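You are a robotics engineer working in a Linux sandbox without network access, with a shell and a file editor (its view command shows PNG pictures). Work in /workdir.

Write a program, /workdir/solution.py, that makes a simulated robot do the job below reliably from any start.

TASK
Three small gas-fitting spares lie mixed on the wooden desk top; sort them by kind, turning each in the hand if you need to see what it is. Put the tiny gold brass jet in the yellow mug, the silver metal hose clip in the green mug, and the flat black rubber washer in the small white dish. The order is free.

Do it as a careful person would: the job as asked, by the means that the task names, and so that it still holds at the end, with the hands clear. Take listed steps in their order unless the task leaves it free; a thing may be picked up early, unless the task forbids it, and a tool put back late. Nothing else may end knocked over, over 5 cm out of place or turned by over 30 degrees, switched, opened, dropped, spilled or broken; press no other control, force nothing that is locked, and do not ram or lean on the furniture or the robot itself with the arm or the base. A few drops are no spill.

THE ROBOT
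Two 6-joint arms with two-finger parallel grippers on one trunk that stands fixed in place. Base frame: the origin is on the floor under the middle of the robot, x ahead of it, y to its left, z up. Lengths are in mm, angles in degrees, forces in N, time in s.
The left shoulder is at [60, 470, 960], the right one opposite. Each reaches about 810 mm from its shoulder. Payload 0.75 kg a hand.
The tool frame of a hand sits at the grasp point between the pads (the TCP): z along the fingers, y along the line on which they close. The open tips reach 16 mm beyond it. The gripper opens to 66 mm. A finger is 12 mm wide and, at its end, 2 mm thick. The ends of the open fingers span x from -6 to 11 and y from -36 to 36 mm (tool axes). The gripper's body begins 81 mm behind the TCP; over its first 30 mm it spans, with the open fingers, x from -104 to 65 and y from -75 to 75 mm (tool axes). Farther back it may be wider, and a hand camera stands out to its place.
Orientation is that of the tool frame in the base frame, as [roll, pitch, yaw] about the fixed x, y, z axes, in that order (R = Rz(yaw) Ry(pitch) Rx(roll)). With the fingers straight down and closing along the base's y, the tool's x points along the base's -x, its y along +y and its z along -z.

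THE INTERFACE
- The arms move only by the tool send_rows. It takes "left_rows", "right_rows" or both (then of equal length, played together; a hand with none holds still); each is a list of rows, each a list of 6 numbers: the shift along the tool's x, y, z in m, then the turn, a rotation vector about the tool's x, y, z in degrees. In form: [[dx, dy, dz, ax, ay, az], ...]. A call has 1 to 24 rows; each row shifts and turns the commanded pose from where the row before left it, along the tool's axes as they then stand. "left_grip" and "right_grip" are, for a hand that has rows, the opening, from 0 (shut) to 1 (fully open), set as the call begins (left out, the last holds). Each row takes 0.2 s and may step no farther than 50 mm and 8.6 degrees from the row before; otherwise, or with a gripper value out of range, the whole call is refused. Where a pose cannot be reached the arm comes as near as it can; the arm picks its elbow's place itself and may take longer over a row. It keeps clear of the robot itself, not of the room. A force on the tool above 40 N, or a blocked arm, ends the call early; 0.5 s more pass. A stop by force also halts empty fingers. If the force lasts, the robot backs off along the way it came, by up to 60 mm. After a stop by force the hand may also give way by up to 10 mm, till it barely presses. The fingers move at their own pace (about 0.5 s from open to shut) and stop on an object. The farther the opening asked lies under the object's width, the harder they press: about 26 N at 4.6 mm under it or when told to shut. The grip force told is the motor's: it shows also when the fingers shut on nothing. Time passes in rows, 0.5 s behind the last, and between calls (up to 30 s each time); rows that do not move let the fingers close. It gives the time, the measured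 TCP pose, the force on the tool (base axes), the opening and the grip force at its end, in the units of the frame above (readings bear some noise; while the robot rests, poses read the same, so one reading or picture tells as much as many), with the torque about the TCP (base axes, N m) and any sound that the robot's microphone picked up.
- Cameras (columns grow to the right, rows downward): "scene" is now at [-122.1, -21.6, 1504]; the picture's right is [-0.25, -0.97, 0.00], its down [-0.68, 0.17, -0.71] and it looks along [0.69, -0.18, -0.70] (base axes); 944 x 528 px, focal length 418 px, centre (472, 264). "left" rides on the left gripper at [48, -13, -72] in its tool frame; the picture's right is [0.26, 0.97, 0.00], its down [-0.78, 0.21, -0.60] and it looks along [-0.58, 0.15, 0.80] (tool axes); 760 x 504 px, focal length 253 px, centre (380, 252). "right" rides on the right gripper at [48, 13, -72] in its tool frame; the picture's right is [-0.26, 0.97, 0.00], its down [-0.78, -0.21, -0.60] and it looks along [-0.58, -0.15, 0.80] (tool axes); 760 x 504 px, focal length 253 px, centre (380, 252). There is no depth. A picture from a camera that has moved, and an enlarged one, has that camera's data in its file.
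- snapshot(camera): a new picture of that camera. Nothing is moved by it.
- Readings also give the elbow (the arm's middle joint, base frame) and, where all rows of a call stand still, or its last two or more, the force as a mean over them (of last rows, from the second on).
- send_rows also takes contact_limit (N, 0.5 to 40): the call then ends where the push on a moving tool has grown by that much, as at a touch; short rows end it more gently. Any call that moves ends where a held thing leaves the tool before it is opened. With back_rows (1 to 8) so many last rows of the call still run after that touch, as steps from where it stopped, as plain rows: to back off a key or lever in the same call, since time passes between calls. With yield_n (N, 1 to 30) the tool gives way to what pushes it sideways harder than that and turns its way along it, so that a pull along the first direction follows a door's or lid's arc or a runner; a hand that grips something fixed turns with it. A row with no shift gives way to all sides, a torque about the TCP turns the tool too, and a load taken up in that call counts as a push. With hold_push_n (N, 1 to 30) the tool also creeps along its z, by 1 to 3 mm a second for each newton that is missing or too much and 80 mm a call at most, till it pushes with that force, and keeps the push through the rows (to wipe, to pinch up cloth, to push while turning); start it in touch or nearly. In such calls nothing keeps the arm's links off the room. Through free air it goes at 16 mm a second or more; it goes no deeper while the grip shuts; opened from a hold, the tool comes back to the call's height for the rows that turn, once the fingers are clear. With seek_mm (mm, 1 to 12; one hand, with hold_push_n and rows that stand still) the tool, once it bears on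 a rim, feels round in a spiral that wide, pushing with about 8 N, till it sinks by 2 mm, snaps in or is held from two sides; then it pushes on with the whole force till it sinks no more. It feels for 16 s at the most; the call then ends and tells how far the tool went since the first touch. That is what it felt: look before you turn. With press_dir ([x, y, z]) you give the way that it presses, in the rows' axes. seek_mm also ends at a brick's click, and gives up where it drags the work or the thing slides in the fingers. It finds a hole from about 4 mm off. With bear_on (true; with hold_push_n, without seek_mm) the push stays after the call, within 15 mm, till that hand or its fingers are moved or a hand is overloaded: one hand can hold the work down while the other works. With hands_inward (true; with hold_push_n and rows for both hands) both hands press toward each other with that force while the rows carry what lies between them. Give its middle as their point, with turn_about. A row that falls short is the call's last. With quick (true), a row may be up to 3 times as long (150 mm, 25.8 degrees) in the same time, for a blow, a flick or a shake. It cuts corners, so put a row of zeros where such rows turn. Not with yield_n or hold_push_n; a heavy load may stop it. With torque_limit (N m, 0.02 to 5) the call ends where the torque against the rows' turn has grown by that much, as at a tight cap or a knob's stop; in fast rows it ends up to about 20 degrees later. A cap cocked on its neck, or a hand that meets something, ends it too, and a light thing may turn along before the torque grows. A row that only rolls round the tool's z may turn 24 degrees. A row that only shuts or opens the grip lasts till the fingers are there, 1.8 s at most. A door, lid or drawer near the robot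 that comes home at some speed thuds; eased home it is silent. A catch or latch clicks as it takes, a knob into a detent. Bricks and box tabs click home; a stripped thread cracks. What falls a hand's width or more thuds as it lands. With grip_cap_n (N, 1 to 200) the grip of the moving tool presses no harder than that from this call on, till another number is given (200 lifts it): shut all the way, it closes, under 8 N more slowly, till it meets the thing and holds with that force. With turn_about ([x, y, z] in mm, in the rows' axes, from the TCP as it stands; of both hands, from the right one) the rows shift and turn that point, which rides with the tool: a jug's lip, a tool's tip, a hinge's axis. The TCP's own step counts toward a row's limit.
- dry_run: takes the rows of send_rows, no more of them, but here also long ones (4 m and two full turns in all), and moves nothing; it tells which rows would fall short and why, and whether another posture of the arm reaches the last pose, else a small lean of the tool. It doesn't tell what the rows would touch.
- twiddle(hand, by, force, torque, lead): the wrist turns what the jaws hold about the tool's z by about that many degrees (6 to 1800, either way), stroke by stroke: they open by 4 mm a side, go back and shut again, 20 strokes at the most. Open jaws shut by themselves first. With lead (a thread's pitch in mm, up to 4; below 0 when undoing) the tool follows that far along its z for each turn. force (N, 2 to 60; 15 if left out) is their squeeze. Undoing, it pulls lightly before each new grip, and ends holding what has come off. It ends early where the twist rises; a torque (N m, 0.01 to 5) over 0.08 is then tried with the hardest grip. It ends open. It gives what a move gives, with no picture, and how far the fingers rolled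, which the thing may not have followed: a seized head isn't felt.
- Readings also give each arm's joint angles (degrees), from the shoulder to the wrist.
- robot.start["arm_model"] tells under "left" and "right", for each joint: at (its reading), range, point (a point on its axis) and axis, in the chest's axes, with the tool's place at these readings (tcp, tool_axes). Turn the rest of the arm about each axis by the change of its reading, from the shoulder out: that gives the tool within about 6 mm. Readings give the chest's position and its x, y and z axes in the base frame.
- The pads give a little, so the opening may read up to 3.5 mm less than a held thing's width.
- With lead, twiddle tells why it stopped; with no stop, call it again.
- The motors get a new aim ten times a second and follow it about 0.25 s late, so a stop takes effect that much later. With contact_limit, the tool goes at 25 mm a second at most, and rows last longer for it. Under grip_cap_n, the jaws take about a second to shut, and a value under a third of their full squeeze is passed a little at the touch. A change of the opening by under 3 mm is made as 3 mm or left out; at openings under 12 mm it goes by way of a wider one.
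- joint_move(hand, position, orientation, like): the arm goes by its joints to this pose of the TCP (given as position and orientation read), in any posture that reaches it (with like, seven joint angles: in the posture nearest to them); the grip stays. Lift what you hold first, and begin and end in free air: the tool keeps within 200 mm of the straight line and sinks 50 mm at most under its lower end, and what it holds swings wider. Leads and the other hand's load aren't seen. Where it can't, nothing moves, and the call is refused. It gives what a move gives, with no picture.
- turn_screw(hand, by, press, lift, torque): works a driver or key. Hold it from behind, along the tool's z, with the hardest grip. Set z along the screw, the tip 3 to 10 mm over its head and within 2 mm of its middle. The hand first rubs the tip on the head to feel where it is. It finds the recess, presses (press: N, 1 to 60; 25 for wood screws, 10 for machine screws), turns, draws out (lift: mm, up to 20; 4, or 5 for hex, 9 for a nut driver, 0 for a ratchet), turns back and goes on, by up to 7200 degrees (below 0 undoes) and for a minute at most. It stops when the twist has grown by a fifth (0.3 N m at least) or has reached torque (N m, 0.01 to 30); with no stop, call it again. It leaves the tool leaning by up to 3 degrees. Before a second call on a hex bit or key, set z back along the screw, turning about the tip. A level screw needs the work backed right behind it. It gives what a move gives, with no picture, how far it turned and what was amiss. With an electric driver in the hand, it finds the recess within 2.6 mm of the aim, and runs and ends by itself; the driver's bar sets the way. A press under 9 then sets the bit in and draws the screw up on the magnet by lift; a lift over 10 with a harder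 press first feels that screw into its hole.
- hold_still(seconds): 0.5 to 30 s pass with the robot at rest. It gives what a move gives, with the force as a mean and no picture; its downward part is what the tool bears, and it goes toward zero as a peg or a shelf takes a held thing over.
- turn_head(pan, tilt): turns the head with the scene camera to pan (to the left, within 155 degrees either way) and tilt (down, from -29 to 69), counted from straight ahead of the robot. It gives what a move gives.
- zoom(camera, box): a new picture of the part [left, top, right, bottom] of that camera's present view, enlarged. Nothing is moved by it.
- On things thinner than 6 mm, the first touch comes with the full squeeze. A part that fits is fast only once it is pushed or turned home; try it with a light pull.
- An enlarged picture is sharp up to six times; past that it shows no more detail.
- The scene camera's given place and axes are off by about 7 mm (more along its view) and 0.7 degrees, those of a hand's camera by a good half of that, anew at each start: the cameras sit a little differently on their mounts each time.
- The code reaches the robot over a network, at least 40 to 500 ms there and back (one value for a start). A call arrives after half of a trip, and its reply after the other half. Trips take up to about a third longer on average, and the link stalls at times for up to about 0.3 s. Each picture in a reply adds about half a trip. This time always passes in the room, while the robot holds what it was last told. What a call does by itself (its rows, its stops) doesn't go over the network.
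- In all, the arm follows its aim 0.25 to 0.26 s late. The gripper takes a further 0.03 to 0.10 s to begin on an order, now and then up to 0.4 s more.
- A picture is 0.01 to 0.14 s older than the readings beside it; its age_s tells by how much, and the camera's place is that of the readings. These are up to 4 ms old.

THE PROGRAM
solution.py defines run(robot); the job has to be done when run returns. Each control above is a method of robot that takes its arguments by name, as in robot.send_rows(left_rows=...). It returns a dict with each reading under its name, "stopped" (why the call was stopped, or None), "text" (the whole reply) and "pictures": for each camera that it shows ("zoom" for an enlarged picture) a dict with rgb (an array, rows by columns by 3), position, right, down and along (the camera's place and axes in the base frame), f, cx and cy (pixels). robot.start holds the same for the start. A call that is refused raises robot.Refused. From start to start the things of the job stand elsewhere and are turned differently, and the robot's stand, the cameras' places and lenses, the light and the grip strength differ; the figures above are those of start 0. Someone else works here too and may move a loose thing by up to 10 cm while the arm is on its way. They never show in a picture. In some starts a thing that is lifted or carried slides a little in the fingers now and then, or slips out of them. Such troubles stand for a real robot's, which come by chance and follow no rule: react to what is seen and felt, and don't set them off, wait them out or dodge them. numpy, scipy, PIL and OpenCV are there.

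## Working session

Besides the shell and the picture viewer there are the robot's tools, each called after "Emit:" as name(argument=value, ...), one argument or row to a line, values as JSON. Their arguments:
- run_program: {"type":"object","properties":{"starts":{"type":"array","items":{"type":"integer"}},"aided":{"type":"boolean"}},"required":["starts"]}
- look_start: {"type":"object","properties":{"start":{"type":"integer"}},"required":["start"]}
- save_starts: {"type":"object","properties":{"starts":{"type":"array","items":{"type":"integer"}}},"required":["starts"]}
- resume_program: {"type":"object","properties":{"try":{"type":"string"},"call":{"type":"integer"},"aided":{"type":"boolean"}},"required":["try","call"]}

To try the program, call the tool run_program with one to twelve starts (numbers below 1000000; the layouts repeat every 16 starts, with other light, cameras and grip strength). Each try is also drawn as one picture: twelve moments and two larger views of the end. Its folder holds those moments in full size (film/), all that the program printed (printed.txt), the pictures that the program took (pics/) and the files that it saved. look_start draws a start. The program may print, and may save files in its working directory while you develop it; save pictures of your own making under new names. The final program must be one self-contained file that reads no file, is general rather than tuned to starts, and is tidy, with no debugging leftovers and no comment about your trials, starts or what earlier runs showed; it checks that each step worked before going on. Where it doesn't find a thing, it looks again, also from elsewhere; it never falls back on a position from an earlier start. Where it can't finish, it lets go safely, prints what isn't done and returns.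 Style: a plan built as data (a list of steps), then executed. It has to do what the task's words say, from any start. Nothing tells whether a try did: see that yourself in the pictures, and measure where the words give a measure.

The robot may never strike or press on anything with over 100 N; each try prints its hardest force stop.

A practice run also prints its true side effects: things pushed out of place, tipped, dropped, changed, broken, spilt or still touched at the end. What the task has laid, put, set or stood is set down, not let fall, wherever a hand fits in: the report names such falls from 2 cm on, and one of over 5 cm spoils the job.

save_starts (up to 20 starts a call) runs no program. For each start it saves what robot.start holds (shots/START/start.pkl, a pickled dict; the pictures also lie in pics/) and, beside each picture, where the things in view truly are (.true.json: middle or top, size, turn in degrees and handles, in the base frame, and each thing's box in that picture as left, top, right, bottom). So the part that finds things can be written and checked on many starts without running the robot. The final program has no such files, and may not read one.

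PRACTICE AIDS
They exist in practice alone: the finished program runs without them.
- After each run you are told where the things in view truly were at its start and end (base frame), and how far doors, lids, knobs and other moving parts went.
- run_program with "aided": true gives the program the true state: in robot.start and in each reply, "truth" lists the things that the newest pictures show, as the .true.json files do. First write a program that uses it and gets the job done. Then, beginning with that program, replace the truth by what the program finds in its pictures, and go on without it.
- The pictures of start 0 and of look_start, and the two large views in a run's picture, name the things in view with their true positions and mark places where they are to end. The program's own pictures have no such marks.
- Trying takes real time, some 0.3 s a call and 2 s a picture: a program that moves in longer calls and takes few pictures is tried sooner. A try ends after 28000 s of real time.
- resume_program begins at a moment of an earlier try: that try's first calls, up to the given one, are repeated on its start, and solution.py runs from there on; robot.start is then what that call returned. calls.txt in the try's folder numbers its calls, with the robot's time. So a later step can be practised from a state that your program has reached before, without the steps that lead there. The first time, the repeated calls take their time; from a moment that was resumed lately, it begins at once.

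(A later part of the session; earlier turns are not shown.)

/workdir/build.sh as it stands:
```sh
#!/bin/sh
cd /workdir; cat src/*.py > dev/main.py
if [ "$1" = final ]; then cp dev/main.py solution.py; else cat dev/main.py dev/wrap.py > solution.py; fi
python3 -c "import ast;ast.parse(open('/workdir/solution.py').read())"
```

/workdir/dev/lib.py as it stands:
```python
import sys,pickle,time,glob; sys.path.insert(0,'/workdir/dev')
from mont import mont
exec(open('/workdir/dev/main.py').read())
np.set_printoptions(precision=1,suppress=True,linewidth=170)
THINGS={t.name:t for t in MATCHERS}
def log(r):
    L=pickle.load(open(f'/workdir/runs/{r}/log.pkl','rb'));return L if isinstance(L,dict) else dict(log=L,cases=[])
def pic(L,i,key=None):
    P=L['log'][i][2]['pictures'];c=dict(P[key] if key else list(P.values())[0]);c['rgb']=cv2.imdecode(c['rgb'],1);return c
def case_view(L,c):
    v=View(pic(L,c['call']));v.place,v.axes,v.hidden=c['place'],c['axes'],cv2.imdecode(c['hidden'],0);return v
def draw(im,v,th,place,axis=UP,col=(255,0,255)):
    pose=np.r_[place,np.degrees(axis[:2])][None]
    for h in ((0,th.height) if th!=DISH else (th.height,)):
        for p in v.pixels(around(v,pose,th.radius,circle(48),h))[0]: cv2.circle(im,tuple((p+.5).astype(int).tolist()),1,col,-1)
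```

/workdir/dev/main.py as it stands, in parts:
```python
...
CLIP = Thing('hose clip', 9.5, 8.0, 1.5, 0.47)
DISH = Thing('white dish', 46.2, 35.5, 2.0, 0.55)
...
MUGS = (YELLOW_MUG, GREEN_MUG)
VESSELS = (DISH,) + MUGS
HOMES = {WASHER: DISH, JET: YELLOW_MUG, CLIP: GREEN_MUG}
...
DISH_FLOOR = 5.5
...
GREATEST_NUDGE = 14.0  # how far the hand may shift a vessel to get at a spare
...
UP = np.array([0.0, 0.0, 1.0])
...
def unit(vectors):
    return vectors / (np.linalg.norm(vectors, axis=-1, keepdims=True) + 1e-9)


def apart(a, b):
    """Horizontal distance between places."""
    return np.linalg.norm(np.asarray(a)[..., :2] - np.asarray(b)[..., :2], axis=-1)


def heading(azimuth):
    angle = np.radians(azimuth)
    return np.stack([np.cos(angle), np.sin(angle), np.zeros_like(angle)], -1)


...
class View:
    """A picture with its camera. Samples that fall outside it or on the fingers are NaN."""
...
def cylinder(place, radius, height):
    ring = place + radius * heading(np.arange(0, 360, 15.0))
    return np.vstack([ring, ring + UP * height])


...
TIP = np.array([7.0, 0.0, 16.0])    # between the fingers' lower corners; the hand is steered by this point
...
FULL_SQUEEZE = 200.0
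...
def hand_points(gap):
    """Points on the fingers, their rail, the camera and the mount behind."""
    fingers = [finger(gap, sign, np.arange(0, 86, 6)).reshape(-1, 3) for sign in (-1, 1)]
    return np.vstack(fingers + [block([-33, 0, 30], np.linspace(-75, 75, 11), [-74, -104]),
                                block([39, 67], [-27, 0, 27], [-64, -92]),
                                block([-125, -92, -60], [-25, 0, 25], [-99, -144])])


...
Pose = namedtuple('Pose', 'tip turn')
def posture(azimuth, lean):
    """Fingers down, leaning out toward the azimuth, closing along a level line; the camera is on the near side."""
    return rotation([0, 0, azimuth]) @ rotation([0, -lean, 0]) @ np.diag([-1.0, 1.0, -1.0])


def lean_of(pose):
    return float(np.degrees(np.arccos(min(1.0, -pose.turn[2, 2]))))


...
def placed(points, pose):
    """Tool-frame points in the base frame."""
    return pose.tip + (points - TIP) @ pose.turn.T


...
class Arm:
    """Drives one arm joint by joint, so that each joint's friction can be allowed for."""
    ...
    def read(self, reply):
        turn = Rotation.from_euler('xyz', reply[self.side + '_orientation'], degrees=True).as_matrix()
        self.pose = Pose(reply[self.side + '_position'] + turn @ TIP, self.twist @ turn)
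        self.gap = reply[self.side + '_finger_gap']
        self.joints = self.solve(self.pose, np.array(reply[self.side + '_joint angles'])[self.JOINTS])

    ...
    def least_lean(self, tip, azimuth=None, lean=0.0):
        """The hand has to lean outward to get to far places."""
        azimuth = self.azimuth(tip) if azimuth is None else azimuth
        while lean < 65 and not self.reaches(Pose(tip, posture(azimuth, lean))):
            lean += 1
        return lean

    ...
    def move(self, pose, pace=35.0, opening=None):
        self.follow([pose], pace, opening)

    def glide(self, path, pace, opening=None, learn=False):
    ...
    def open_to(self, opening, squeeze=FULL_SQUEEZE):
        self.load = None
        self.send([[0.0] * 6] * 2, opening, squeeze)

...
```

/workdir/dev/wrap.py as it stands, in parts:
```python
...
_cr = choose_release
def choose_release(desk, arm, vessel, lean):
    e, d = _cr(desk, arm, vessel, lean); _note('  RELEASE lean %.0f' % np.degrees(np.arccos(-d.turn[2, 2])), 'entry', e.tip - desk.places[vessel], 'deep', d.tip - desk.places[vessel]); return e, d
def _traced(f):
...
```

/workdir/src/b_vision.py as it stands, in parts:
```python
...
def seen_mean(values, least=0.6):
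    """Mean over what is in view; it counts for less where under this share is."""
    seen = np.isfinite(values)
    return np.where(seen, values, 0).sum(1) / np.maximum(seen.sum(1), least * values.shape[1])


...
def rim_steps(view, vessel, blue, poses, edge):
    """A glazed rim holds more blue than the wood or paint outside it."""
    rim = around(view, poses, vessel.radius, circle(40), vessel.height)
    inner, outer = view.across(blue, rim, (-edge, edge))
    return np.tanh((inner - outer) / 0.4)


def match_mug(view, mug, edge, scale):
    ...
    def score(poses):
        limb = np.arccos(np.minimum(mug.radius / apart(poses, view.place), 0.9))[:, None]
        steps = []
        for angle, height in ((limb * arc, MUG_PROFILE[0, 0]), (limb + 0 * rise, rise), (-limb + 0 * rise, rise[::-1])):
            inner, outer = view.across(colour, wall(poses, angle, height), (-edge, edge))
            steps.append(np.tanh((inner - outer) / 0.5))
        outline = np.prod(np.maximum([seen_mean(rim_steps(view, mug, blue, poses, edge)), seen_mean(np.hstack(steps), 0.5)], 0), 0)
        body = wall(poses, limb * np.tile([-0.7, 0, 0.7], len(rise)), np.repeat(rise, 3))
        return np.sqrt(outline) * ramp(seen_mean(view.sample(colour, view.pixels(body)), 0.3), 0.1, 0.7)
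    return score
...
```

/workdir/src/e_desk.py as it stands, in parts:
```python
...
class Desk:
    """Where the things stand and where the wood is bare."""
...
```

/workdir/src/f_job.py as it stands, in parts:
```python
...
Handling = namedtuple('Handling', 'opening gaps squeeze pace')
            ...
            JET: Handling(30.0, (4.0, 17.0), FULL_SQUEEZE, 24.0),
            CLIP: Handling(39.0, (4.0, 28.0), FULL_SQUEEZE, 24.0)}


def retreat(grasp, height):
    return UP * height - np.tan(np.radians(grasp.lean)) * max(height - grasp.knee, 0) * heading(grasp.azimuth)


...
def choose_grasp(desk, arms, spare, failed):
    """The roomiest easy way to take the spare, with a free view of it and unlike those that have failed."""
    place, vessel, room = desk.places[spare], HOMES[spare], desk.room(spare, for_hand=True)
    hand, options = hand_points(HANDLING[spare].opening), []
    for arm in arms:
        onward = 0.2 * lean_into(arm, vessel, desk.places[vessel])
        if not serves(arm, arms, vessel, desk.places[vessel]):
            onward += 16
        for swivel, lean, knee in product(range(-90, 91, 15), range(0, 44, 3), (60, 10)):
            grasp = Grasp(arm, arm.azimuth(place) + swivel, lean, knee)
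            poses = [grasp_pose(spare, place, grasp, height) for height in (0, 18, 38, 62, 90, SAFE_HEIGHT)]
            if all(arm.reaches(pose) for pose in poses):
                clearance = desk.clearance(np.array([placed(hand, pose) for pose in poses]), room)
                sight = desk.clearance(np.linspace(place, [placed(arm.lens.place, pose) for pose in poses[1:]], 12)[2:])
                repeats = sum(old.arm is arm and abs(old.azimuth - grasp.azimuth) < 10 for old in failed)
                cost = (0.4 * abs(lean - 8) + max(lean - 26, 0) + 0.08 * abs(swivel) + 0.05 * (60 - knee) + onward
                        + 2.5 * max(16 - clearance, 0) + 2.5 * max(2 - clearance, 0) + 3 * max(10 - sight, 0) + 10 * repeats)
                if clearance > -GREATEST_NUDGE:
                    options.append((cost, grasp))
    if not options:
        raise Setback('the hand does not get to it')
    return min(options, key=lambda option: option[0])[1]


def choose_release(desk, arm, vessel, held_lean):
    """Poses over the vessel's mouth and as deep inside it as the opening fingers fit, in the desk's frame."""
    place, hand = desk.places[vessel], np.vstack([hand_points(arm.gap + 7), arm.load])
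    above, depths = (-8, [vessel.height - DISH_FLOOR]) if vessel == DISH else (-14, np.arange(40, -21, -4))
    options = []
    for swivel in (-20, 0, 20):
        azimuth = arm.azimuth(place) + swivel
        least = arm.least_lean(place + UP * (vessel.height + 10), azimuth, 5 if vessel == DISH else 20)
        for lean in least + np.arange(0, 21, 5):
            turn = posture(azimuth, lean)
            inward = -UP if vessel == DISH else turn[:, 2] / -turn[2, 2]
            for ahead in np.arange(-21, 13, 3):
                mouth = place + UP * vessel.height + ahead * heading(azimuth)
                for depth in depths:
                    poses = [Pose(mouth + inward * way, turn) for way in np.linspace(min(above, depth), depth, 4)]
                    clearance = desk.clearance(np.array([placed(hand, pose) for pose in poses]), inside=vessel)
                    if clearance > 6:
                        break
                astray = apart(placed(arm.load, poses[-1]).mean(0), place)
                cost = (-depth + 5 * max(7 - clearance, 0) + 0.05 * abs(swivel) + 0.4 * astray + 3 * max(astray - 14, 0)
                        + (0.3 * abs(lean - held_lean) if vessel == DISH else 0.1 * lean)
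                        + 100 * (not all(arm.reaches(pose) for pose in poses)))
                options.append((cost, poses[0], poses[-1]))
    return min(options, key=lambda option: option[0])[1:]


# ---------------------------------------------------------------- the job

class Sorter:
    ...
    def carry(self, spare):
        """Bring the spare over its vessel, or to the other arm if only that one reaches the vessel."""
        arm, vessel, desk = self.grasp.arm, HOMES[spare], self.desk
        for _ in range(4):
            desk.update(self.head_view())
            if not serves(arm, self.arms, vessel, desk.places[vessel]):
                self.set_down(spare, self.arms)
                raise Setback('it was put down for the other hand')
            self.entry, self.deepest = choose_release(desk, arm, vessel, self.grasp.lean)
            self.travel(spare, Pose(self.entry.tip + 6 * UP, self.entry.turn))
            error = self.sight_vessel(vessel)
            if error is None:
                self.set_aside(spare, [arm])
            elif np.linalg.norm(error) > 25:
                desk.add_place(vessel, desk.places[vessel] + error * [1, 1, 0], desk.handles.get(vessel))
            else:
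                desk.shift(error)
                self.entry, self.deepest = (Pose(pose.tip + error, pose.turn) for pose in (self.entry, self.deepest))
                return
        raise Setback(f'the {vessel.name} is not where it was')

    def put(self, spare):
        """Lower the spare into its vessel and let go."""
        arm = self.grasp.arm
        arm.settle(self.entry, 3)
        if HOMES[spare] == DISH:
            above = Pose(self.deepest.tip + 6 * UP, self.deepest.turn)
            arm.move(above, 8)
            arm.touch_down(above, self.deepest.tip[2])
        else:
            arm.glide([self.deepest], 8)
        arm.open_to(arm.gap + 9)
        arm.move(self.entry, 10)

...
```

```bash
cd /workdir && python3 - <<'E'
p='src/f_job.py';s=open(p).read()
old=s[s.index("def choose_release"):s.index("# ---------------------------------------------------------------- the job")]
new='''def choose_release(desk, arm, vessel):
    """Poses over the vessel's mouth and as deep inside it as the opening fingers fit."""
    place, release = desk.places[vessel], RELEASES[vessel]
    hand, options = np.vstack([hand_points(arm.gap + 7), arm.load]), []
    for swivel, more_lean, ahead in product((-20, 0, 20), range(0, 21, 5), range(-21, 16, 3)):
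        azimuth = arm.azimuth(place) + swivel
        lean = arm.least_lean(place + UP * (vessel.height + 10), azimuth, release.lean) + more_lean
        turn, mouth = posture(azimuth, lean), place + UP * vessel.height + ahead * heading(azimuth)
        inward = turn[:, 2] / -turn[2, 2] if vessel in MUGS else -UP
        for depth in release.depths:
            poses = [Pose(mouth + inward * way, turn) for way in np.linspace(min(-release.above, depth), depth, 4)]
            clearance = desk.clearance(np.array([placed(hand, pose) for pose in poses]), inside=vessel)
            if clearance > release.clearance:
                break
        astray = apart(placed(arm.load, poses[-1]).mean(0), place)
        cost = (5 * max(release.clearance + 1 - clearance, 0) - depth + 0.4 * astray + 3 * max(astray - 14, 0)
                + 0.05 * abs(swivel) + 0.1 * lean + 100 * (not all(map(arm.reaches, poses))))
        options.append((cost, poses[0], poses[-1]))
    return min(options, key=lambda option: option[0])[1:]


'''
s=s.replace(old,new)
s=s.replace('''            CLIP: Handling(39.0, (4.0, 28.0), FULL_SQUEEZE, 24.0)}
''','''            CLIP: Handling(39.0, (4.0, 28.0), FULL_SQUEEZE, 24.0)}
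# above, depths: of the fingertips from the rim. lean: the least at which the hand camera shows the vessel well.
Release = namedtuple('Release', 'above depths clearance lean')
RELEASES = {DISH: Release(8, DISH.height - DISH_FLOOR - np.arange(0, 13, 3), 2, 10),
            **dict.fromkeys(MUGS, Release(14, np.arange(40, -21, -4), 6, 20))}
''')
s=s.replace("choose_release(desk, arm, vessel, self.grasp.lean)","choose_release(desk, arm, vessel)")
old=s[s.index("        if HOMES[spare] == DISH:\n            above"):s.index("        arm.open_to(arm.gap + 9)")]
new='''        arm.move(Pose(self.deepest.tip + 7 * unit(self.entry.tip - self.deepest.tip), self.deepest.turn), 8)
        arm.glide([self.deepest], 4)
'''
s=s.replace(old,new)
s=s.replace('''    def put(self, spare):''','''    def put(self, _):''')
open(p,'w').write(s)
p='dev/wrap.py';s=open(p).read()
s=s.replace("def choose_release(desk, arm, vessel, lean):\n    e, d = _cr(desk, arm, vessel, lean)","def choose_release(desk, arm, vessel):\n    e, d = _cr(desk, arm, vessel)")
open(p,'w').write(s)
E
./build.sh; cd dev; cat > c1.py <<'E'
from lib import *
L=log('019_start30')
class R: pass
st=dict(L['log'][0][2]);st['pictures']={k:pic(L,0,k) for k in st['pictures']};R.start=st
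arms=[Arm(R,s) for s in ('left','right')];d=Desk(View(pic(L,7)),800.)
for side,xy in ((0,(560,70)),(0,(498,70)),(1,(498,70)),(1,(494,89)),(0,(593,67)),(0,(638,92)),(0,(640,40)),(0,(660,70))):
    a=arms[side];d.places={DISH:np.r_[xy,800.]};d.handles={};a.gap=19.8
    for gl in (9,24):
        a.load=TIP+np.array([-4,0,0.])+cylinder(np.zeros(3),11.8,3)@posture(0,gl)
        t=time.time();e,p=choose_release(d,a,DISH)
        print(a.side,xy,gl,'lean %.0f'%lean_of(p),p.tip-d.places[DISH],'clear %.1f'%d.clearance(placed(np.vstack([hand_points(26.8),a.load]),p),inside=DISH),'%.2fs'%(time.time()-t))
E
python3 c1.py
```

```text
left (560, 70) 9 lean 22 [-2.3  1.9  5.5] clear 3.8 0.12s
left (560, 70) 24 lean 22 [-2.3  1.9  5.5] clear 3.8 0.13s
left (498, 70) 9 lean 10 [-2.2  2.   5.5] clear 8.7 0.05s
left (498, 70) 24 lean 10 [-2.2  2.   5.5] clear 8.7 0.05s
right (498, 70) 9 lean 38 [ 1.9  2.3 11.5] clear 2.5 0.21s
right (498, 70) 24 lean 38 [ 1.9  2.3 11.5] clear 2.5 0.21s
right (494, 89) 9 lean 41 [-1.8 -2.4 17.5] clear 3.2 0.22s
right (494, 89) 24 lean 41 [-1.8 -2.4 17.5] clear 3.2 0.22s
left (593, 67) 9 lean 30 [0.  0.  8.5] clear 3.2 0.17s
left (593, 67) 24 lean 30 [0.  0.  8.5] clear 3.2 0.17s
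left (638, 92) 9 lean 36 [ 0.   0.  14.5] clear 3.1 0.20s
left (638, 92) 24 lean 36 [-2.5  1.6 14.5] clear 2.8 0.20s
left (640, 40) 9 lean 46 [-2.4  1.8 17.5] clear 0.5 0.26s
left (640, 40) 24 lean 46 [-2.4  1.8 17.5] clear 0.5 0.25s
left (660, 70) 9 lean 46 [-2.5  1.7 17.5] clear 0.5 0.25s
left (660, 70) 24 lean 46 [-2.5  1.7 17.5] clear 0.5 0.24s
```

```bash
cd /workdir && sed -i 's/np.arange(0, 13, 3), 2, 10)/np.arange(0, 13, 3), 1, 10)/' src/f_job.py && ./build.sh && awk 'length>120{print FILENAME": "FNR": "$0}' src/*.py; python3 -m pyflakes dev/main.py 2>&1 | head
```

```text
src/b_vision.py: 113:         outline = np.prod(np.maximum([seen_mean(rim_steps(view, mug, blue, poses, edge)), seen_mean(np.hstack(steps), 0.5)], 0), 0)
src/e_desk.py: 169:         crowding = sum(np.maximum(130 - apart(spots, self.places[vessel]), 0) for vessel in VESSELS if vessel in self.places)
src/f_job.py: 52:                         + 2.5 * max(16 - clearance, 0) + 2.5 * max(2 - clearance, 0) + 3 * max(10 - sight, 0) + 10 * repeats)
src/f_job.py: 103:         return [Pose(tip + retreat(self.grasp, max(stage, height)) - retreat(self.grasp, height), turn) for stage in (10, 40)]
python3.13: No module named pyflakes
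```

```bash
cd /workdir && python3 - <<'E'
def sub(p,a,b):
    s=open(p).read();assert a in s,a;open(p,'w').write(s.replace(a,b))
sub('src/b_vision.py','''        outline = np.prod(np.maximum([seen_mean(rim_steps(view, mug, blue, poses, edge)), seen_mean(np.hstack(steps), 0.5)], 0), 0)
''','''        rim, sides = seen_mean(rim_steps(view, mug, blue, poses, edge)), seen_mean(np.hstack(steps), 0.5)
        outline = np.sqrt(np.maximum(rim, 0) * np.maximum(sides, 0))
''')
sub('src/b_vision.py','return np.sqrt(outline) * ramp','return outline * ramp')
sub('src/e_desk.py','''        crowding = sum(np.maximum(130 - apart(spots, self.places[vessel]), 0) for vessel in VESSELS if vessel in self.places)
''','''        vessels = [place for thing, place in self.places.items() if thing in VESSELS]
        crowding = sum(np.maximum(130 - apart(spots, place), 0) for place in vessels)
''')
sub('src/f_job.py','''                cost = (0.4 * abs(lean - 8) + max(lean - 26, 0) + 0.08 * abs(swivel) + 0.05 * (60 - knee) + onward
                        + 2.5 * max(16 - clearance, 0) + 2.5 * max(2 - clearance, 0) + 3 * max(10 - sight, 0) + 10 * repeats)
                if clearance > -GREATEST_NUDGE:
                    options.append((cost, grasp))
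''','''                strain = 0.4 * abs(lean - 8) + max(lean - 26, 0) + 0.08 * abs(swivel) + 0.05 * (60 - knee)
                cramp = 2.5 * max(16 - clearance, 0) + 2.5 * max(2 - clearance, 0) + 3 * max(10 - sight, 0)
                if clearance > -GREATEST_NUDGE:
                    options.append((strain + cramp + onward + 10 * repeats, grasp))
''')
sub('src/f_job.py','''        return [Pose(tip + retreat(self.grasp, max(stage, height)) - retreat(self.grasp, height), turn) for stage in (10, 40)]
''','''        foot = tip - retreat(self.grasp, height)
        return [Pose(foot + retreat(self.grasp, max(stage, height)), turn) for stage in (10, 40)]
''')
E
./build.sh && awk 'length>120{print FILENAME": "FNR": "$0}' src/*.py; cat > dev/ok.py <<'E'
# one line per run: setbacks, where each spare was last seen relative to its vessel, vessel pushes
from lib import *
for r in sys.argv[1:]:
    L=log(r)['log'];N=open(f'/workdir/runs/{r}/notes.txt').read().split('\n');T={};rel=[];mugs=None;push=0;last={}
    for i,(n,k,rep) in enumerate(L):
        now={}
        for t in rep.get('truth',[]):
            c=np.array(t['centre'],float)
            if t['name']=='mug':
                y=np.radians(t.get('yaw',t.get('turn')));c=c-19*np.array([np.cos(y),np.sin(y),0]);nm='yellow' if c[1]>-95 else 'green'
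                if 'yellow' in last and 'green' in last: nm=min(('yellow','green'),key=lambda m:apart(last[m],c))
            else: nm=t['name']
            if nm in('yellow','green','small dish') and nm in last and 0.5<apart(last[nm],c)<12: push+=apart(last[nm],c)
            last[nm]=c;T[nm]=(i,c)
    out=[]
    for s,v in (('gas washer','small dish'),('brass jet','yellow'),('hose clip','green')):
        out.append('%s d%.0f z%.0f'%(s.split()[1],apart(T[s][1],T[v][1]),T[s][1][2]-800))
    print(r,len(L),'|',' | '.join(out),'| push %.0f'%push,'| stops',sum('STOPPED' in l for l in N),[l[11:32] for l in N if l.startswith('!!')])
E
cd dev; python3 ok.py 015_start4 019_start25
```

```text
015_start4 133 | washer d19 z7 | jet d6 z14 | clip d17 z11 | push 3 | stops 0 ['the hand camera does ']
019_start25 236 | washer d5 z5 | jet d25 z14 | clip d18 z11 | push 3 | stops 0 ['it was put down for t', 'the hand camera does ', 'the hand camera does ', 'something on the desk']
```

Emit:
run_program(
  starts=[101,102,103,104,105,106,107,108,109,110,111,112],
  aided=true,
)

```text
start 101: the program ran to its end; ended at 165 s after 107 calls; force stops 0; side effects: none; picture: runs/020_start101/film.png
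truly, at the start (base frame, mm): mug middle [608.0, -40.0, 847.0], turned 0.0 degrees; hose clip middle [415.0, -95.0, 804.0], turned -32.0 degrees; mug middle [598.0, -150.0, 847.0], turned 0.0 degrees; gas washer middle [477.0, 57.0, 801.0], turned -43.0 degrees; small dish middle [560.0, 70.0, 818.0], turned -90.0 degrees; calculator equals key middle [518.0, 201.0, 825.0], slid to -0.0 (shut 0.0, open 3.0); calculator zero key middle [516.0, 230.0, 825.0], slid to -0.0 (shut 0.0, open 3.0); calculator plus key middle [549.0, 175.0, 825.0], slid to -0.0 (shut 0.0, open 3.0); calculator clear key middle [514.0, 259.0, 825.0], slid to -0.0 (shut 0.0, open 3.0); calculator nine key middle [547.0, 204.0, 825.0], slid to -0.0 (shut 0.0, open 3.0); calculator eight key middle [545.0, 232.0, 825.0], slid to -0.0 (shut 0.0, open 3.0); gas receipt middle [530.0, -300.0, 800.0], its own corners [[469.0, -360.0, 800.0], [567.0, -378.0, 800.0], [591.0, -240.0, 800.0], [493.0, -222.0, 800.0]], 100% lying open; calculator seven key middle [543.0, 261.0, 825.0], slid to -0.0 (shut 0.0, open 3.0); calculator minus key middle [578.0, 177.0, 825.0], slid to -0.0 (shut 0.0, open 3.0); calculator six key middle [576.0, 206.0, 825.0], slid to -0.0 (shut 0.0, open 3.0); calculator five key middle [574.0, 234.0, 825.0], slid to -0.0 (shut 0.0, open 3.0)
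truly, at the end (base frame, mm): brass jet middle [598.0, -46.0, 812.0], turned -96.0 degrees; mug middle [608.0, -40.0, 847.0], turned 0.0 degrees; mug middle [598.0, -150.0, 847.0], turned 0.0 degrees; gas washer middle [559.0, 70.0, 805.0], turned -63.0 degrees; small dish middle [559.0, 70.0, 818.0], turned -90.0 degrees; calculator clear key middle [514.0, 259.0, 825.0], slid to -0.0 (shut 0.0, open 3.0); calculator zero key middle [516.0, 230.0, 825.0], slid to -0.0 (shut 0.0, open 3.0); calculator equals key middle [518.0, 201.0, 825.0], slid to -0.0 (shut 0.0, open 3.0); calculator seven key middle [543.0, 261.0, 825.0], slid to -0.0 (shut 0.0, open 3.0); calculator eight key middle [545.0, 232.0, 825.0], slid to -0.0 (shut 0.0, open 3.0); gas receipt middle [530.0, -300.0, 800.0], its own corners [[469.0, -360.0, 800.0], [567.0, -378.0, 800.0], [591.0, -240.0, 800.0], [493.0, -222.0, 800.0]], 100% lying open; garlic roll middle [508.0, -491.0, 823.0]; calculator nine key middle [547.0, 204.0, 825.0], slid to -0.0 (shut 0.0, open 3.0); calculator four key middle [571.0, 263.0, 825.0], slid to -0.0 (shut 0.0, open 3.0); calculator five key middle [574.0, 234.0, 825.0], slid to -0.0 (shut 0.0, open 3.0); calculator plus key middle [549.0, 175.0, 825.0], slid to -0.0 (shut 0.0, open 3.0)
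truly, parts that move: calculator equals key slides from 0 (shut) to 3 (open) mm: -0 at the start, -0 to -0 on the way, -0 at the end; calculator zero key slides from 0 (shut) to 3 (open) mm: -0 at the start, -0 to -0 on the way, -0 at the end; calculator plus key slides from 0 (shut) to 3 (open) mm: -0 at the start, -0 to -0 on the way, -0 at the end; calculator clear key slides from 0 (shut) to 3 (open) mm: -0 at the start, -0 to -0 on the way, -0 at the end; calculator nine key slides from 0 (shut) to 3 (open) mm: -0 at the start, -0 to -0 on the way, -0 at the end; calculator eight key slides from 0 (shut) to 3 (open) mm: -0 at the start, -0 to -0 on the way, -0 at the end; calculator seven key slides from 0 (shut) to 3 (open) mm: -0 at the start, -0 to -0 on the way, -0 at the end; calculator minus key slides from 0 (shut) to 3 (open) mm: -0 at the start, -0 to -0 on the way, -0 at the end
Done: rubber washer into the white dish
Done: brass jet into the yellow mug
Done: hose clip into the green mug
calls 107 pics 34 cpu 18

start 102: the program ran to its end; ended at 1076 s after 644 calls; force stops 0; side effects: none; picture: runs/020_start102/film.png
truly, at the start (base frame, mm): brass jet middle [483.0, 33.0, 806.0], turned 178.0 degrees; mug middle [569.0, -33.0, 847.0], turned 179.0 degrees; hose clip middle [481.0, -169.0, 804.0], turned 92.0 degrees; mug middle [576.0, -154.0, 847.0], turned 180.0 degrees; gas washer middle [442.0, 124.0, 801.0], turned -135.0 degrees; small dish middle [560.0, 70.0, 818.0], turned -90.0 degrees; calculator equals key middle [518.0, 201.0, 825.0], slid to -0.0 (shut 0.0, open 3.0); calculator zero key middle [516.0, 230.0, 825.0], slid to -0.0 (shut 0.0, open 3.0); calculator clear key middle [514.0, 259.0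, 825.0], slid to -0.0 (shut 0.0, open 3.0); calculator plus key middle [549.0, 175.0, 825.0], slid to -0.0 (shut 0.0, open 3.0); calculator nine key middle [547.0, 204.0, 825.0], slid to -0.0 (shut 0.0, open 3.0); calculator eight key middle [545.0, 232.0, 825.0], slid to -0.0 (shut 0.0, open 3.0); calculator seven key middle [543.0, 261.0, 825.0], slid to -0.0 (shut 0.0, open 3.0); calculator minus key middle [578.0, 177.0, 825.0], slid to -0.0 (shut 0.0, open 3.0); calculator six key middle [576.0, 206.0, 825.0], slid to -0.0 (shut 0.0, open 3.0); calculator five key middle [574.0, 234.0, 825.0], slid to -0.0 (shut 0.0, open 3.0)
truly, at the end (base frame, mm): mug middle [569.0, -33.0, 847.0], turned 179.0 degrees; mug middle [576.0, -154.0, 847.0], turned 180.0 degrees; gas washer middle [435.0, 92.0, 801.0], turned -126.0 degrees; small dish middle [560.0, 70.0, 818.0], turned -90.0 degrees; calculator clear key middle [514.0, 259.0, 825.0], slid to -0.0 (shut 0.0, open 3.0); calculator zero key middle [516.0, 230.0, 825.0], slid to -0.0 (shut 0.0, open 3.0); calculator seven key middle [543.0, 261.0, 825.0], slid to -0.0 (shut 0.0, open 3.0); calculator equals key middle [518.0, 201.0, 825.0], slid to -0.0 (shut 0.0, open 3.0); garlic roll middle [508.0, -491.0, 823.0]; gas receipt middle [530.0, -300.0, 800.0], its own corners [[469.0, -360.0, 800.0], [567.0, -378.0, 800.0], [591.0, -240.0, 800.0], [493.0, -222.0, 800.0]], 100% lying open; calculator eight key middle [545.0, 232.0, 825.0], slid to -0.0 (shut 0.0, open 3.0); calculator nine key middle [547.0, 204.0, 825.0], slid to -0.0 (shut 0.0, open 3.0); calculator four key middle [571.0, 263.0, 825.0], slid to -0.0 (shut 0.0, open 3.0); calculator five key middle [574.0, 234.0, 825.0], slid to -0.0 (shut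 0.0, open 3.0); calculator plus key middle [549.0, 175.0, 825.0], slid to -0.0 (shut 0.0, open 3.0); calculator six key middle [576.0, 206.0, 825.0], slid to -0.0 (shut 0.0, open 3.0)
truly, parts that move: calculator equals key slides from 0 (shut) to 3 (open) mm: -0 at the start, -0 to -0 on the way, -0 at the end; calculator zero key slides from 0 (shut) to 3 (open) mm: -0 at the start, -0 to -0 on the way, -0 at the end; calculator clear key slides from 0 (shut) to 3 (open) mm: -0 at the start, -0 to -0 on the way, -0 at the end; calculator plus key slides from 0 (shut) to 3 (open) mm: -0 at the start, -0 to -0 on the way, -0 at the end; calculator nine key slides from 0 (shut) to 3 (open) mm: -0 at the start, -0 to -0 on the way, -0 at the end; calculator eight key slides from 0 (shut) to 3 (open) mm: -0 at the start, -0 to -0 on the way, -0 at the end; calculator seven key slides from 0 (shut) to 3 (open) mm: -0 at the start, -0 to -0 on the way, -0 at the end; calculator minus key slides from 0 (shut) to 3 (open) mm: -0 at the start, -0 to -0 on the way, -0 at the end
rubber washer: the white dish is not where it was
rubber washer: the white dish is not where it was
rubber washer: the white dish is not where it was
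rubber washer: the white dish is not where it was
rubber washer: the white dish is not where it was
rubber washer: the white dish is not where it was
rubber washer: the white dish is not where it was
rubber washer: the white dish is not where it was
rubber washer: the white dish is not where it was
NOT DONE: rubber washer into the white dish
Done: brass jet into the yellow mug
Done: hose clip into the green mug
calls 644 pics 187 cpu 101

start 103: the program ran to its end; ended at 204 s after 119 calls; force stops 0; side effects: none; picture: runs/020_start103/film.png
truly, at the start (base frame, mm): brass jet middle [480.0, -151.0, 806.0], turned 83.0 degrees; mug middle [608.0, -40.0, 847.0], turned 0.0 degrees; hose clip middle [502.0, -83.0, 804.0], turned 63.0 degrees; mug middle [598.0, -150.0, 847.0], turned 0.0 degrees; gas washer middle [483.0, 75.0, 801.0], turned 40.0 degrees; small dish middle [560.0, 70.0, 818.0], turned -90.0 degrees; calculator equals key middle [518.0, 202.0, 825.0], slid to -0.0 (shut 0.0, open 3.0); calculator zero key middle [516.0, 231.0, 825.0], slid to -0.0 (shut 0.0, open 3.0); calculator plus key middle [549.0, 175.0, 825.0], slid to -0.0 (shut 0.0, open 3.0); calculator nine key middle [547.0, 204.0, 825.0], slid to -0.0 (shut 0.0, open 3.0); calculator clear key middle [514.0, 259.0, 825.0], slid to -0.0 (shut 0.0, open 3.0); calculator eight key middle [545.0, 233.0, 825.0], slid to -0.0 (shut 0.0, open 3.0); calculator minus key middle [578.0, 177.0, 825.0], slid to -0.0 (shut 0.0, open 3.0); calculator six key middle [575.0, 206.0, 825.0], slid to -0.0 (shut 0.0, open 3.0); calculator seven key middle [543.0, 261.0, 825.0], slid to -0.0 (shut 0.0, open 3.0); calculator five key middle [573.0, 235.0, 825.0], slid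 to -0.0 (shut 0.0, open 3.0)
truly, at the end (base frame, mm): brass jet middle [578.0, -47.0, 812.0], turned 46.0 degrees; mug middle [608.0, -40.0, 847.0], turned 0.0 degrees; hose clip middle [603.0, -147.0, 811.0], turned 144.0 degrees; mug middle [598.0, -150.0, 847.0], turned 0.0 degrees; gas washer middle [558.0, 71.0, 805.0], turned 14.0 degrees; small dish middle [560.0, 70.0, 818.0], turned -90.0 degrees; calculator clear key middle [514.0, 259.0, 825.0], slid to -0.0 (shut 0.0, open 3.0); calculator zero key middle [516.0, 231.0, 825.0], slid to -0.0 (shut 0.0, open 3.0); calculator equals key middle [518.0, 202.0, 825.0], slid to -0.0 (shut 0.0, open 3.0); calculator seven key middle [543.0, 261.0, 825.0], slid to -0.0 (shut 0.0, open 3.0); gas receipt middle [530.0, -300.0, 800.0], its own corners [[469.0, -360.0, 800.0], [567.0, -378.0, 800.0], [591.0, -240.0, 800.0], [493.0, -222.0, 800.0]], 100% lying open; garlic roll middle [508.0, -491.0, 823.0]; calculator eight key middle [545.0, 233.0, 825.0], slid to -0.0 (shut 0.0, open 3.0); calculator nine key middle [547.0, 204.0, 825.0], slid to -0.0 (shut 0.0, open 3.0); calculator four key middle [571.0, 264.0, 825.0], slid to -0.0 (shut 0.0, open 3.0); calculator five key middle [573.0, 235.0, 825.0], slid to -0.0 (shut 0.0, open 3.0)
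truly, parts that move: calculator equals key slides from 0 (shut) to 3 (open) mm: -0 at the start, -0 to -0 on the way, -0 at the end; calculator zero key slides from 0 (shut) to 3 (open) mm: -0 at the start, -0 to -0 on the way, -0 at the end; calculator plus key slides from 0 (shut) to 3 (open) mm: -0 at the start, -0 to -0 on the way, -0 at the end; calculator nine key slides from 0 (shut) to 3 (open) mm: -0 at the start, -0 to -0 on the way, -0 at the end; calculator clear key slides from 0 (shut) to 3 (open) mm: -0 at the start, -0 to -0 on the way, -0 at the end; calculator eight key slides from 0 (shut) to 3 (open) mm: -0 at the start, -0 to -0 on the way, -0 at the end; calculator minus key slides from 0 (shut) to 3 (open) mm: -0 at the start, -0 to -0 on the way, -0 at the end; calculator six key slides from 0 (shut) to 3 (open) mm: -0 at the start, -0 to -0 on the way, -0 at the end
Done: rubber washer into the white dish
Done: brass jet into the yellow mug
Done: hose clip into the green mug
calls 119 pics 35 cpu 18

start 104: the program ran to its end; ended at 206 s after 115 calls; force stops 0; side effects: none; picture: runs/020_start104/film.png
truly, at the start (base frame, mm): brass jet middle [412.0, -145.0, 806.0], turned -47.0 degrees; mug middle [608.0, -40.0, 847.0], turned 0.0 degrees; hose clip middle [486.0, -153.0, 804.0], turned -120.0 degrees; mug middle [598.0, -150.0, 847.0], turned 0.0 degrees; gas washer middle [470.0, 57.0, 801.0], turned 98.0 degrees; small dish middle [560.0, 70.0, 818.0], turned -90.0 degrees; calculator equals key middle [518.0, 202.0, 825.0], slid to -0.0 (shut 0.0, open 3.0); calculator zero key middle [516.0, 231.0, 825.0], slid to -0.0 (shut 0.0, open 3.0); calculator plus key middle [549.0, 175.0, 825.0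], slid to -0.0 (shut 0.0, open 3.0); calculator clear key middle [514.0, 259.0, 825.0], slid to -0.0 (shut 0.0, open 3.0); calculator nine key middle [547.0, 204.0, 825.0], slid to -0.0 (shut 0.0, open 3.0); calculator eight key middle [545.0, 233.0, 825.0], slid to -0.0 (shut 0.0, open 3.0); calculator seven key middle [543.0, 261.0, 825.0], slid to -0.0 (shut 0.0, open 3.0); calculator minus key middle [578.0, 177.0, 825.0], slid to -0.0 (shut 0.0, open 3.0); calculator six key middle [575.0, 206.0, 825.0], slid to -0.0 (shut 0.0, open 3.0); calculator five key middle [573.0, 235.0, 825.0], slid to -0.0 (shut 0.0, open 3.0)
truly, at the end (base frame, mm): mug middle [608.0, -40.0, 847.0], turned 0.0 degrees; hose clip middle [590.0, -142.0, 811.0], turned -117.0 degrees; mug middle [598.0, -150.0, 847.0], turned 0.0 degrees; gas washer middle [560.0, 72.0, 805.0], turned 74.0 degrees; small dish middle [560.0, 70.0, 818.0], turned -90.0 degrees; calculator clear key middle [514.0, 259.0, 825.0], slid to -0.0 (shut 0.0, open 3.0); calculator zero key middle [516.0, 231.0, 825.0], slid to -0.0 (shut 0.0, open 3.0); garlic roll middle [508.0, -491.0, 823.0]; gas receipt middle [530.0, -300.0, 800.0], its own corners [[469.0, -360.0, 800.0], [567.0, -378.0, 800.0], [591.0, -240.0, 800.0], [493.0, -222.0, 800.0]], 100% lying open; calculator equals key middle [518.0, 202.0, 825.0], slid to -0.0 (shut 0.0, open 3.0); calculator seven key middle [543.0, 261.0, 825.0], slid to -0.0 (shut 0.0, open 3.0); calculator eight key middle [545.0, 233.0, 825.0], slid to -0.0 (shut 0.0, open 3.0); calculator nine key middle [547.0, 204.0, 825.0], slid to -0.0 (shut 0.0, open 3.0); calculator four key middle [571.0, 264.0, 825.0], slid to -0.0 (shut 0.0, open 3.0); calculator five key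 middle [573.0, 235.0, 825.0], slid to -0.0 (shut 0.0, open 3.0); calculator plus key middle [549.0, 175.0, 825.0], slid to -0.0 (shut 0.0, open 3.0)
truly, parts that move: calculator equals key slides from 0 (shut) to 3 (open) mm: -0 at the start, -0 to -0 on the way, -0 at the end; calculator zero key slides from 0 (shut) to 3 (open) mm: -0 at the start, -0 to -0 on the way, -0 at the end; calculator plus key slides from 0 (shut) to 3 (open) mm: -0 at the start, -0 to -0 on the way, -0 at the end; calculator clear key slides from 0 (shut) to 3 (open) mm: -0 at the start, -0 to -0 on the way, -0 at the end; calculator nine key slides from 0 (shut) to 3 (open) mm: -0 at the start, -0 to -0 on the way, -0 at the end; calculator eight key slides from 0 (shut) to 3 (open) mm: -0 at the start, -0 to -0 on the way, -0 at the end; calculator seven key slides from 0 (shut) to 3 (open) mm: -0 at the start, -0 to -0 on the way, -0 at the end; calculator minus key slides from 0 (shut) to 3 (open) mm: -0 at the start, -0 to -0 on the way, -0 at the end
Done: rubber washer into the white dish
Done: brass jet into the yellow mug
Done: hose clip into the green mug
calls 115 pics 35 cpu 18

start 105: the program ran to its end; ended at 328 s after 215 calls; force stops 0; side effects: none; picture: runs/020_start105/film.png
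truly, at the start (base frame, mm): brass jet middle [493.0, 89.0, 806.0], turned -136.0 degrees; mug middle [608.0, -40.0, 847.0], turned 0.0 degrees; hose clip middle [492.0, -161.0, 804.0], turned 124.0 degrees; mug middle [598.0, -150.0, 847.0], turned 0.0 degrees; gas washer middle [486.0, 11.0, 801.0], turned 160.0 degrees; small dish middle [573.0, 65.0, 818.0], turned 2.0 degrees; calculator equals key middle [518.0, 202.0, 825.0], slid to -0.0 (shut 0.0, open 3.0); calculator zero key middle [516.0, 231.0, 825.0], slid to -0.0 (shut 0.0, open 3.0); calculator clear key middle [514.0, 259.0, 825.0], slid to -0.0 (shut 0.0, open 3.0); calculator plus key middle [549.0, 175.0, 825.0], slid to -0.0 (shut 0.0, open 3.0); calculator nine key middle [547.0, 204.0, 825.0], slid to -0.0 (shut 0.0, open 3.0); gas receipt middle [530.0, -300.0, 800.0], its own corners [[469.0, -360.0, 800.0], [567.0, -378.0, 800.0], [591.0, -240.0, 800.0], [493.0, -222.0, 800.0]], 100% lying open; calculator eight key middle [545.0, 233.0, 825.0], slid to -0.0 (shut 0.0, open 3.0); calculator seven key middle [543.0, 261.0, 825.0], slid to -0.0 (shut 0.0, open 3.0); calculator minus key middle [578.0, 177.0, 825.0], slid to -0.0 (shut 0.0, open 3.0); calculator six key middle [575.0, 206.0, 825.0], slid to -0.0 (shut 0.0, open 3.0)
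truly, at the end (base frame, mm): mug middle [608.0, -40.0, 847.0], turned 0.0 degrees; mug middle [598.0, -150.0, 847.0], turned 0.0 degrees; gas washer middle [571.0, 65.0, 805.0], turned 160.0 degrees; small dish middle [573.0, 65.0, 818.0], turned 2.0 degrees; calculator clear key middle [514.0, 259.0, 825.0], slid to -0.0 (shut 0.0, open 3.0); calculator zero key middle [516.0, 231.0, 825.0], slid to -0.0 (shut 0.0, open 3.0); calculator seven key middle [543.0, 261.0, 825.0], slid to -0.0 (shut 0.0, open 3.0); calculator equals key middle [518.0, 202.0, 825.0], slid to -0.0 (shut 0.0, open 3.0); garlic roll middle [508.0, -491.0, 823.0]; gas receipt middle [530.0, -300.0, 800.0], its own corners [[469.0, -360.0, 800.0], [567.0, -378.0, 800.0], [591.0, -240.0, 800.0], [493.0, -222.0, 800.0]], 100% lying open; calculator eight key middle [545.0, 233.0, 825.0], slid to -0.0 (shut 0.0, open 3.0); calculator nine key middle [547.0, 204.0, 825.0], slid to -0.0 (shut 0.0, open 3.0); calculator four key middle [571.0, 264.0, 825.0], slid to -0.0 (shut 0.0, open 3.0); calculator five key middle [573.0, 235.0, 825.0], slid to -0.0 (shut 0.0, open 3.0); calculator plus key middle [549.0, 175.0, 825.0], slid to -0.0 (shut 0.0, open 3.0); calculator six key middle [575.0, 206.0, 825.0], slid to -0.0 (shut 0.0, open 3.0)
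truly, parts that move: calculator equals key slides from 0 (shut) to 3 (open) mm: -0 at the start, -0 to -0 on the way, -0 at the end; calculator zero key slides from 0 (shut) to 3 (open) mm: -0 at the start, -0 to -0 on the way, -0 at the end; calculator clear key slides from 0 (shut) to 3 (open) mm: -0 at the start, -0 to -0 on the way, -0 at the end; calculator plus key slides from 0 (shut) to 3 (open) mm: -0 at the start, -0 to -0 on the way, -0 at the end; calculator nine key slides from 0 (shut) to 3 (open) mm: -0 at the start, -0 to -0 on the way, -0 at the end; calculator eight key slides from 0 (shut) to 3 (open) mm: -0 at the start, -0 to -0 on the way, -0 at the end; calculator seven key slides from 0 (shut) to 3 (open) mm: -0 at the start, -0 to -0 on the way, -0 at the end; calculator minus key slides from 0 (shut) to 3 (open) mm: -0 at the start, -0 to -0 on the way, -0 at the end
rubber washer: the hand camera does not show it
brass jet: it was put down for the other hand
rubber washer: the fingers did not close on it
Done: rubber washer into the white dish
Done: brass jet into the yellow mug
Done: hose clip into the green mug
calls 215 pics 62 cpu 32

start 106: the program ran to its end; ended at 192 s after 115 calls; force stops 0; side effects: none; picture: runs/020_start106/film.png
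truly, at the start (base frame, mm): brass jet middle [442.0, -119.0, 806.0], turned 25.0 degrees; mug middle [608.0, -40.0, 847.0], turned 0.0 degrees; hose clip middle [479.0, -182.0, 804.0], turned 27.0 degrees; mug middle [568.0, -137.0, 847.0], turned -5.0 degrees; gas washer middle [467.0, 75.0, 801.0], turned 127.0 degrees; small dish middle [560.0, 70.0, 818.0], turned -90.0 degrees; gas receipt middle [530.0, -300.0, 800.0], its own corners [[469.0, -360.0, 800.0], [567.0, -378.0, 800.0], [591.0, -240.0, 800.0], [493.0, -222.0, 800.0]], 100% lying open; calculator equals key middle [518.0, 202.0, 825.0], slid to -0.0 (shut 0.0, open 3.0); calculator plus key middle [549.0, 175.0, 825.0], slid to -0.0 (shut 0.0, open 3.0); calculator zero key middle [516.0, 231.0, 825.0], slid to -0.0 (shut 0.0, open 3.0); calculator nine key middle [547.0, 204.0, 825.0], slid to -0.0 (shut 0.0, open 3.0); calculator clear key middle [514.0, 259.0, 825.0], slid to -0.0 (shut 0.0, open 3.0); calculator eight key middle [545.0, 233.0, 825.0], slid to -0.0 (shut 0.0, open 3.0); calculator minus key middle [578.0, 177.0, 825.0], slid to -0.0 (shut 0.0, open 3.0); calculator six key middle [575.0, 206.0, 825.0], slid to -0.0 (shut 0.0, open 3.0); calculator seven key middle [543.0, 261.0, 825.0], slid to -0.0 (shut 0.0, open 3.0)
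truly, at the end (base frame, mm): mug middle [608.0, -40.0, 847.0], turned 0.0 degrees; mug middle [568.0, -137.0, 847.0], turned -5.0 degrees; gas washer middle [560.0, 75.0, 805.0], turned 122.0 degrees; small dish middle [560.0, 74.0, 818.0], turned -91.0 degrees; calculator clear key middle [514.0, 259.0, 825.0], slid to -0.0 (shut 0.0, open 3.0); calculator zero key middle [516.0, 231.0, 825.0], slid to -0.0 (shut 0.0, open 3.0); calculator equals key middle [518.0, 202.0, 825.0], slid to -0.0 (shut 0.0, open 3.0); garlic roll middle [508.0, -491.0, 823.0]; gas receipt middle [530.0, -300.0, 800.0], its own corners [[469.0, -360.0, 800.0], [567.0, -378.0, 800.0], [591.0, -240.0, 800.0], [493.0, -222.0, 800.0]], 100% lying open; calculator seven key middle [543.0, 261.0, 825.0], slid to -0.0 (shut 0.0, open 3.0); calculator eight key middle [545.0, 233.0, 825.0], slid to -0.0 (shut 0.0, open 3.0); calculator nine key middle [547.0, 204.0, 825.0], slid to -0.0 (shut 0.0, open 3.0); calculator four key middle [571.0, 264.0, 825.0], slid to -0.0 (shut 0.0, open 3.0); calculator plus key middle [549.0, 175.0, 825.0], slid to -0.0 (shut 0.0, open 3.0); calculator five key middle [573.0, 235.0, 825.0], slid to -0.0 (shut 0.0, open 3.0); calculator six key middle [575.0, 206.0, 825.0], slid to -0.0 (shut 0.0, open 3.0)
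truly, parts that move: calculator equals key slides from 0 (shut) to 3 (open) mm: -0 at the start, -0 to -0 on the way, -0 at the end; calculator plus key slides from 0 (shut) to 3 (open) mm: -0 at the start, -0 to -0 on the way, -0 at the end; calculator zero key slides from 0 (shut) to 3 (open) mm: -0 at the start, -0 to -0 on the way, -0 at the end; calculator nine key slides from 0 (shut) to 3 (open) mm: -0 at the start, -0 to -0 on the way, -0 at the end; calculator clear key slides from 0 (shut) to 3 (open) mm: -0 at the start, -0 to -0 on the way, -0 at the end; calculator eight key slides from 0 (shut) to 3 (open) mm: -0 at the start, -0 to -0 on the way, -0 at the end; calculator minus key slides from 0 (shut) to 3 (open) mm: -0 at the start, -0 to -0 on the way, -0 at the end; calculator six key slides from 0 (shut) to 3 (open) mm: -0 at the start, -0 to -0 on the way, -0 at the end
Done: rubber washer into the white dish
Done: brass jet into the yellow mug
Done: hose clip into the green mug
calls 115 pics 35 cpu 19

start 107: the program ran to its end; ended at 168 s after 116 calls; force stops 0; side effects: none; picture: runs/020_start107/film.png
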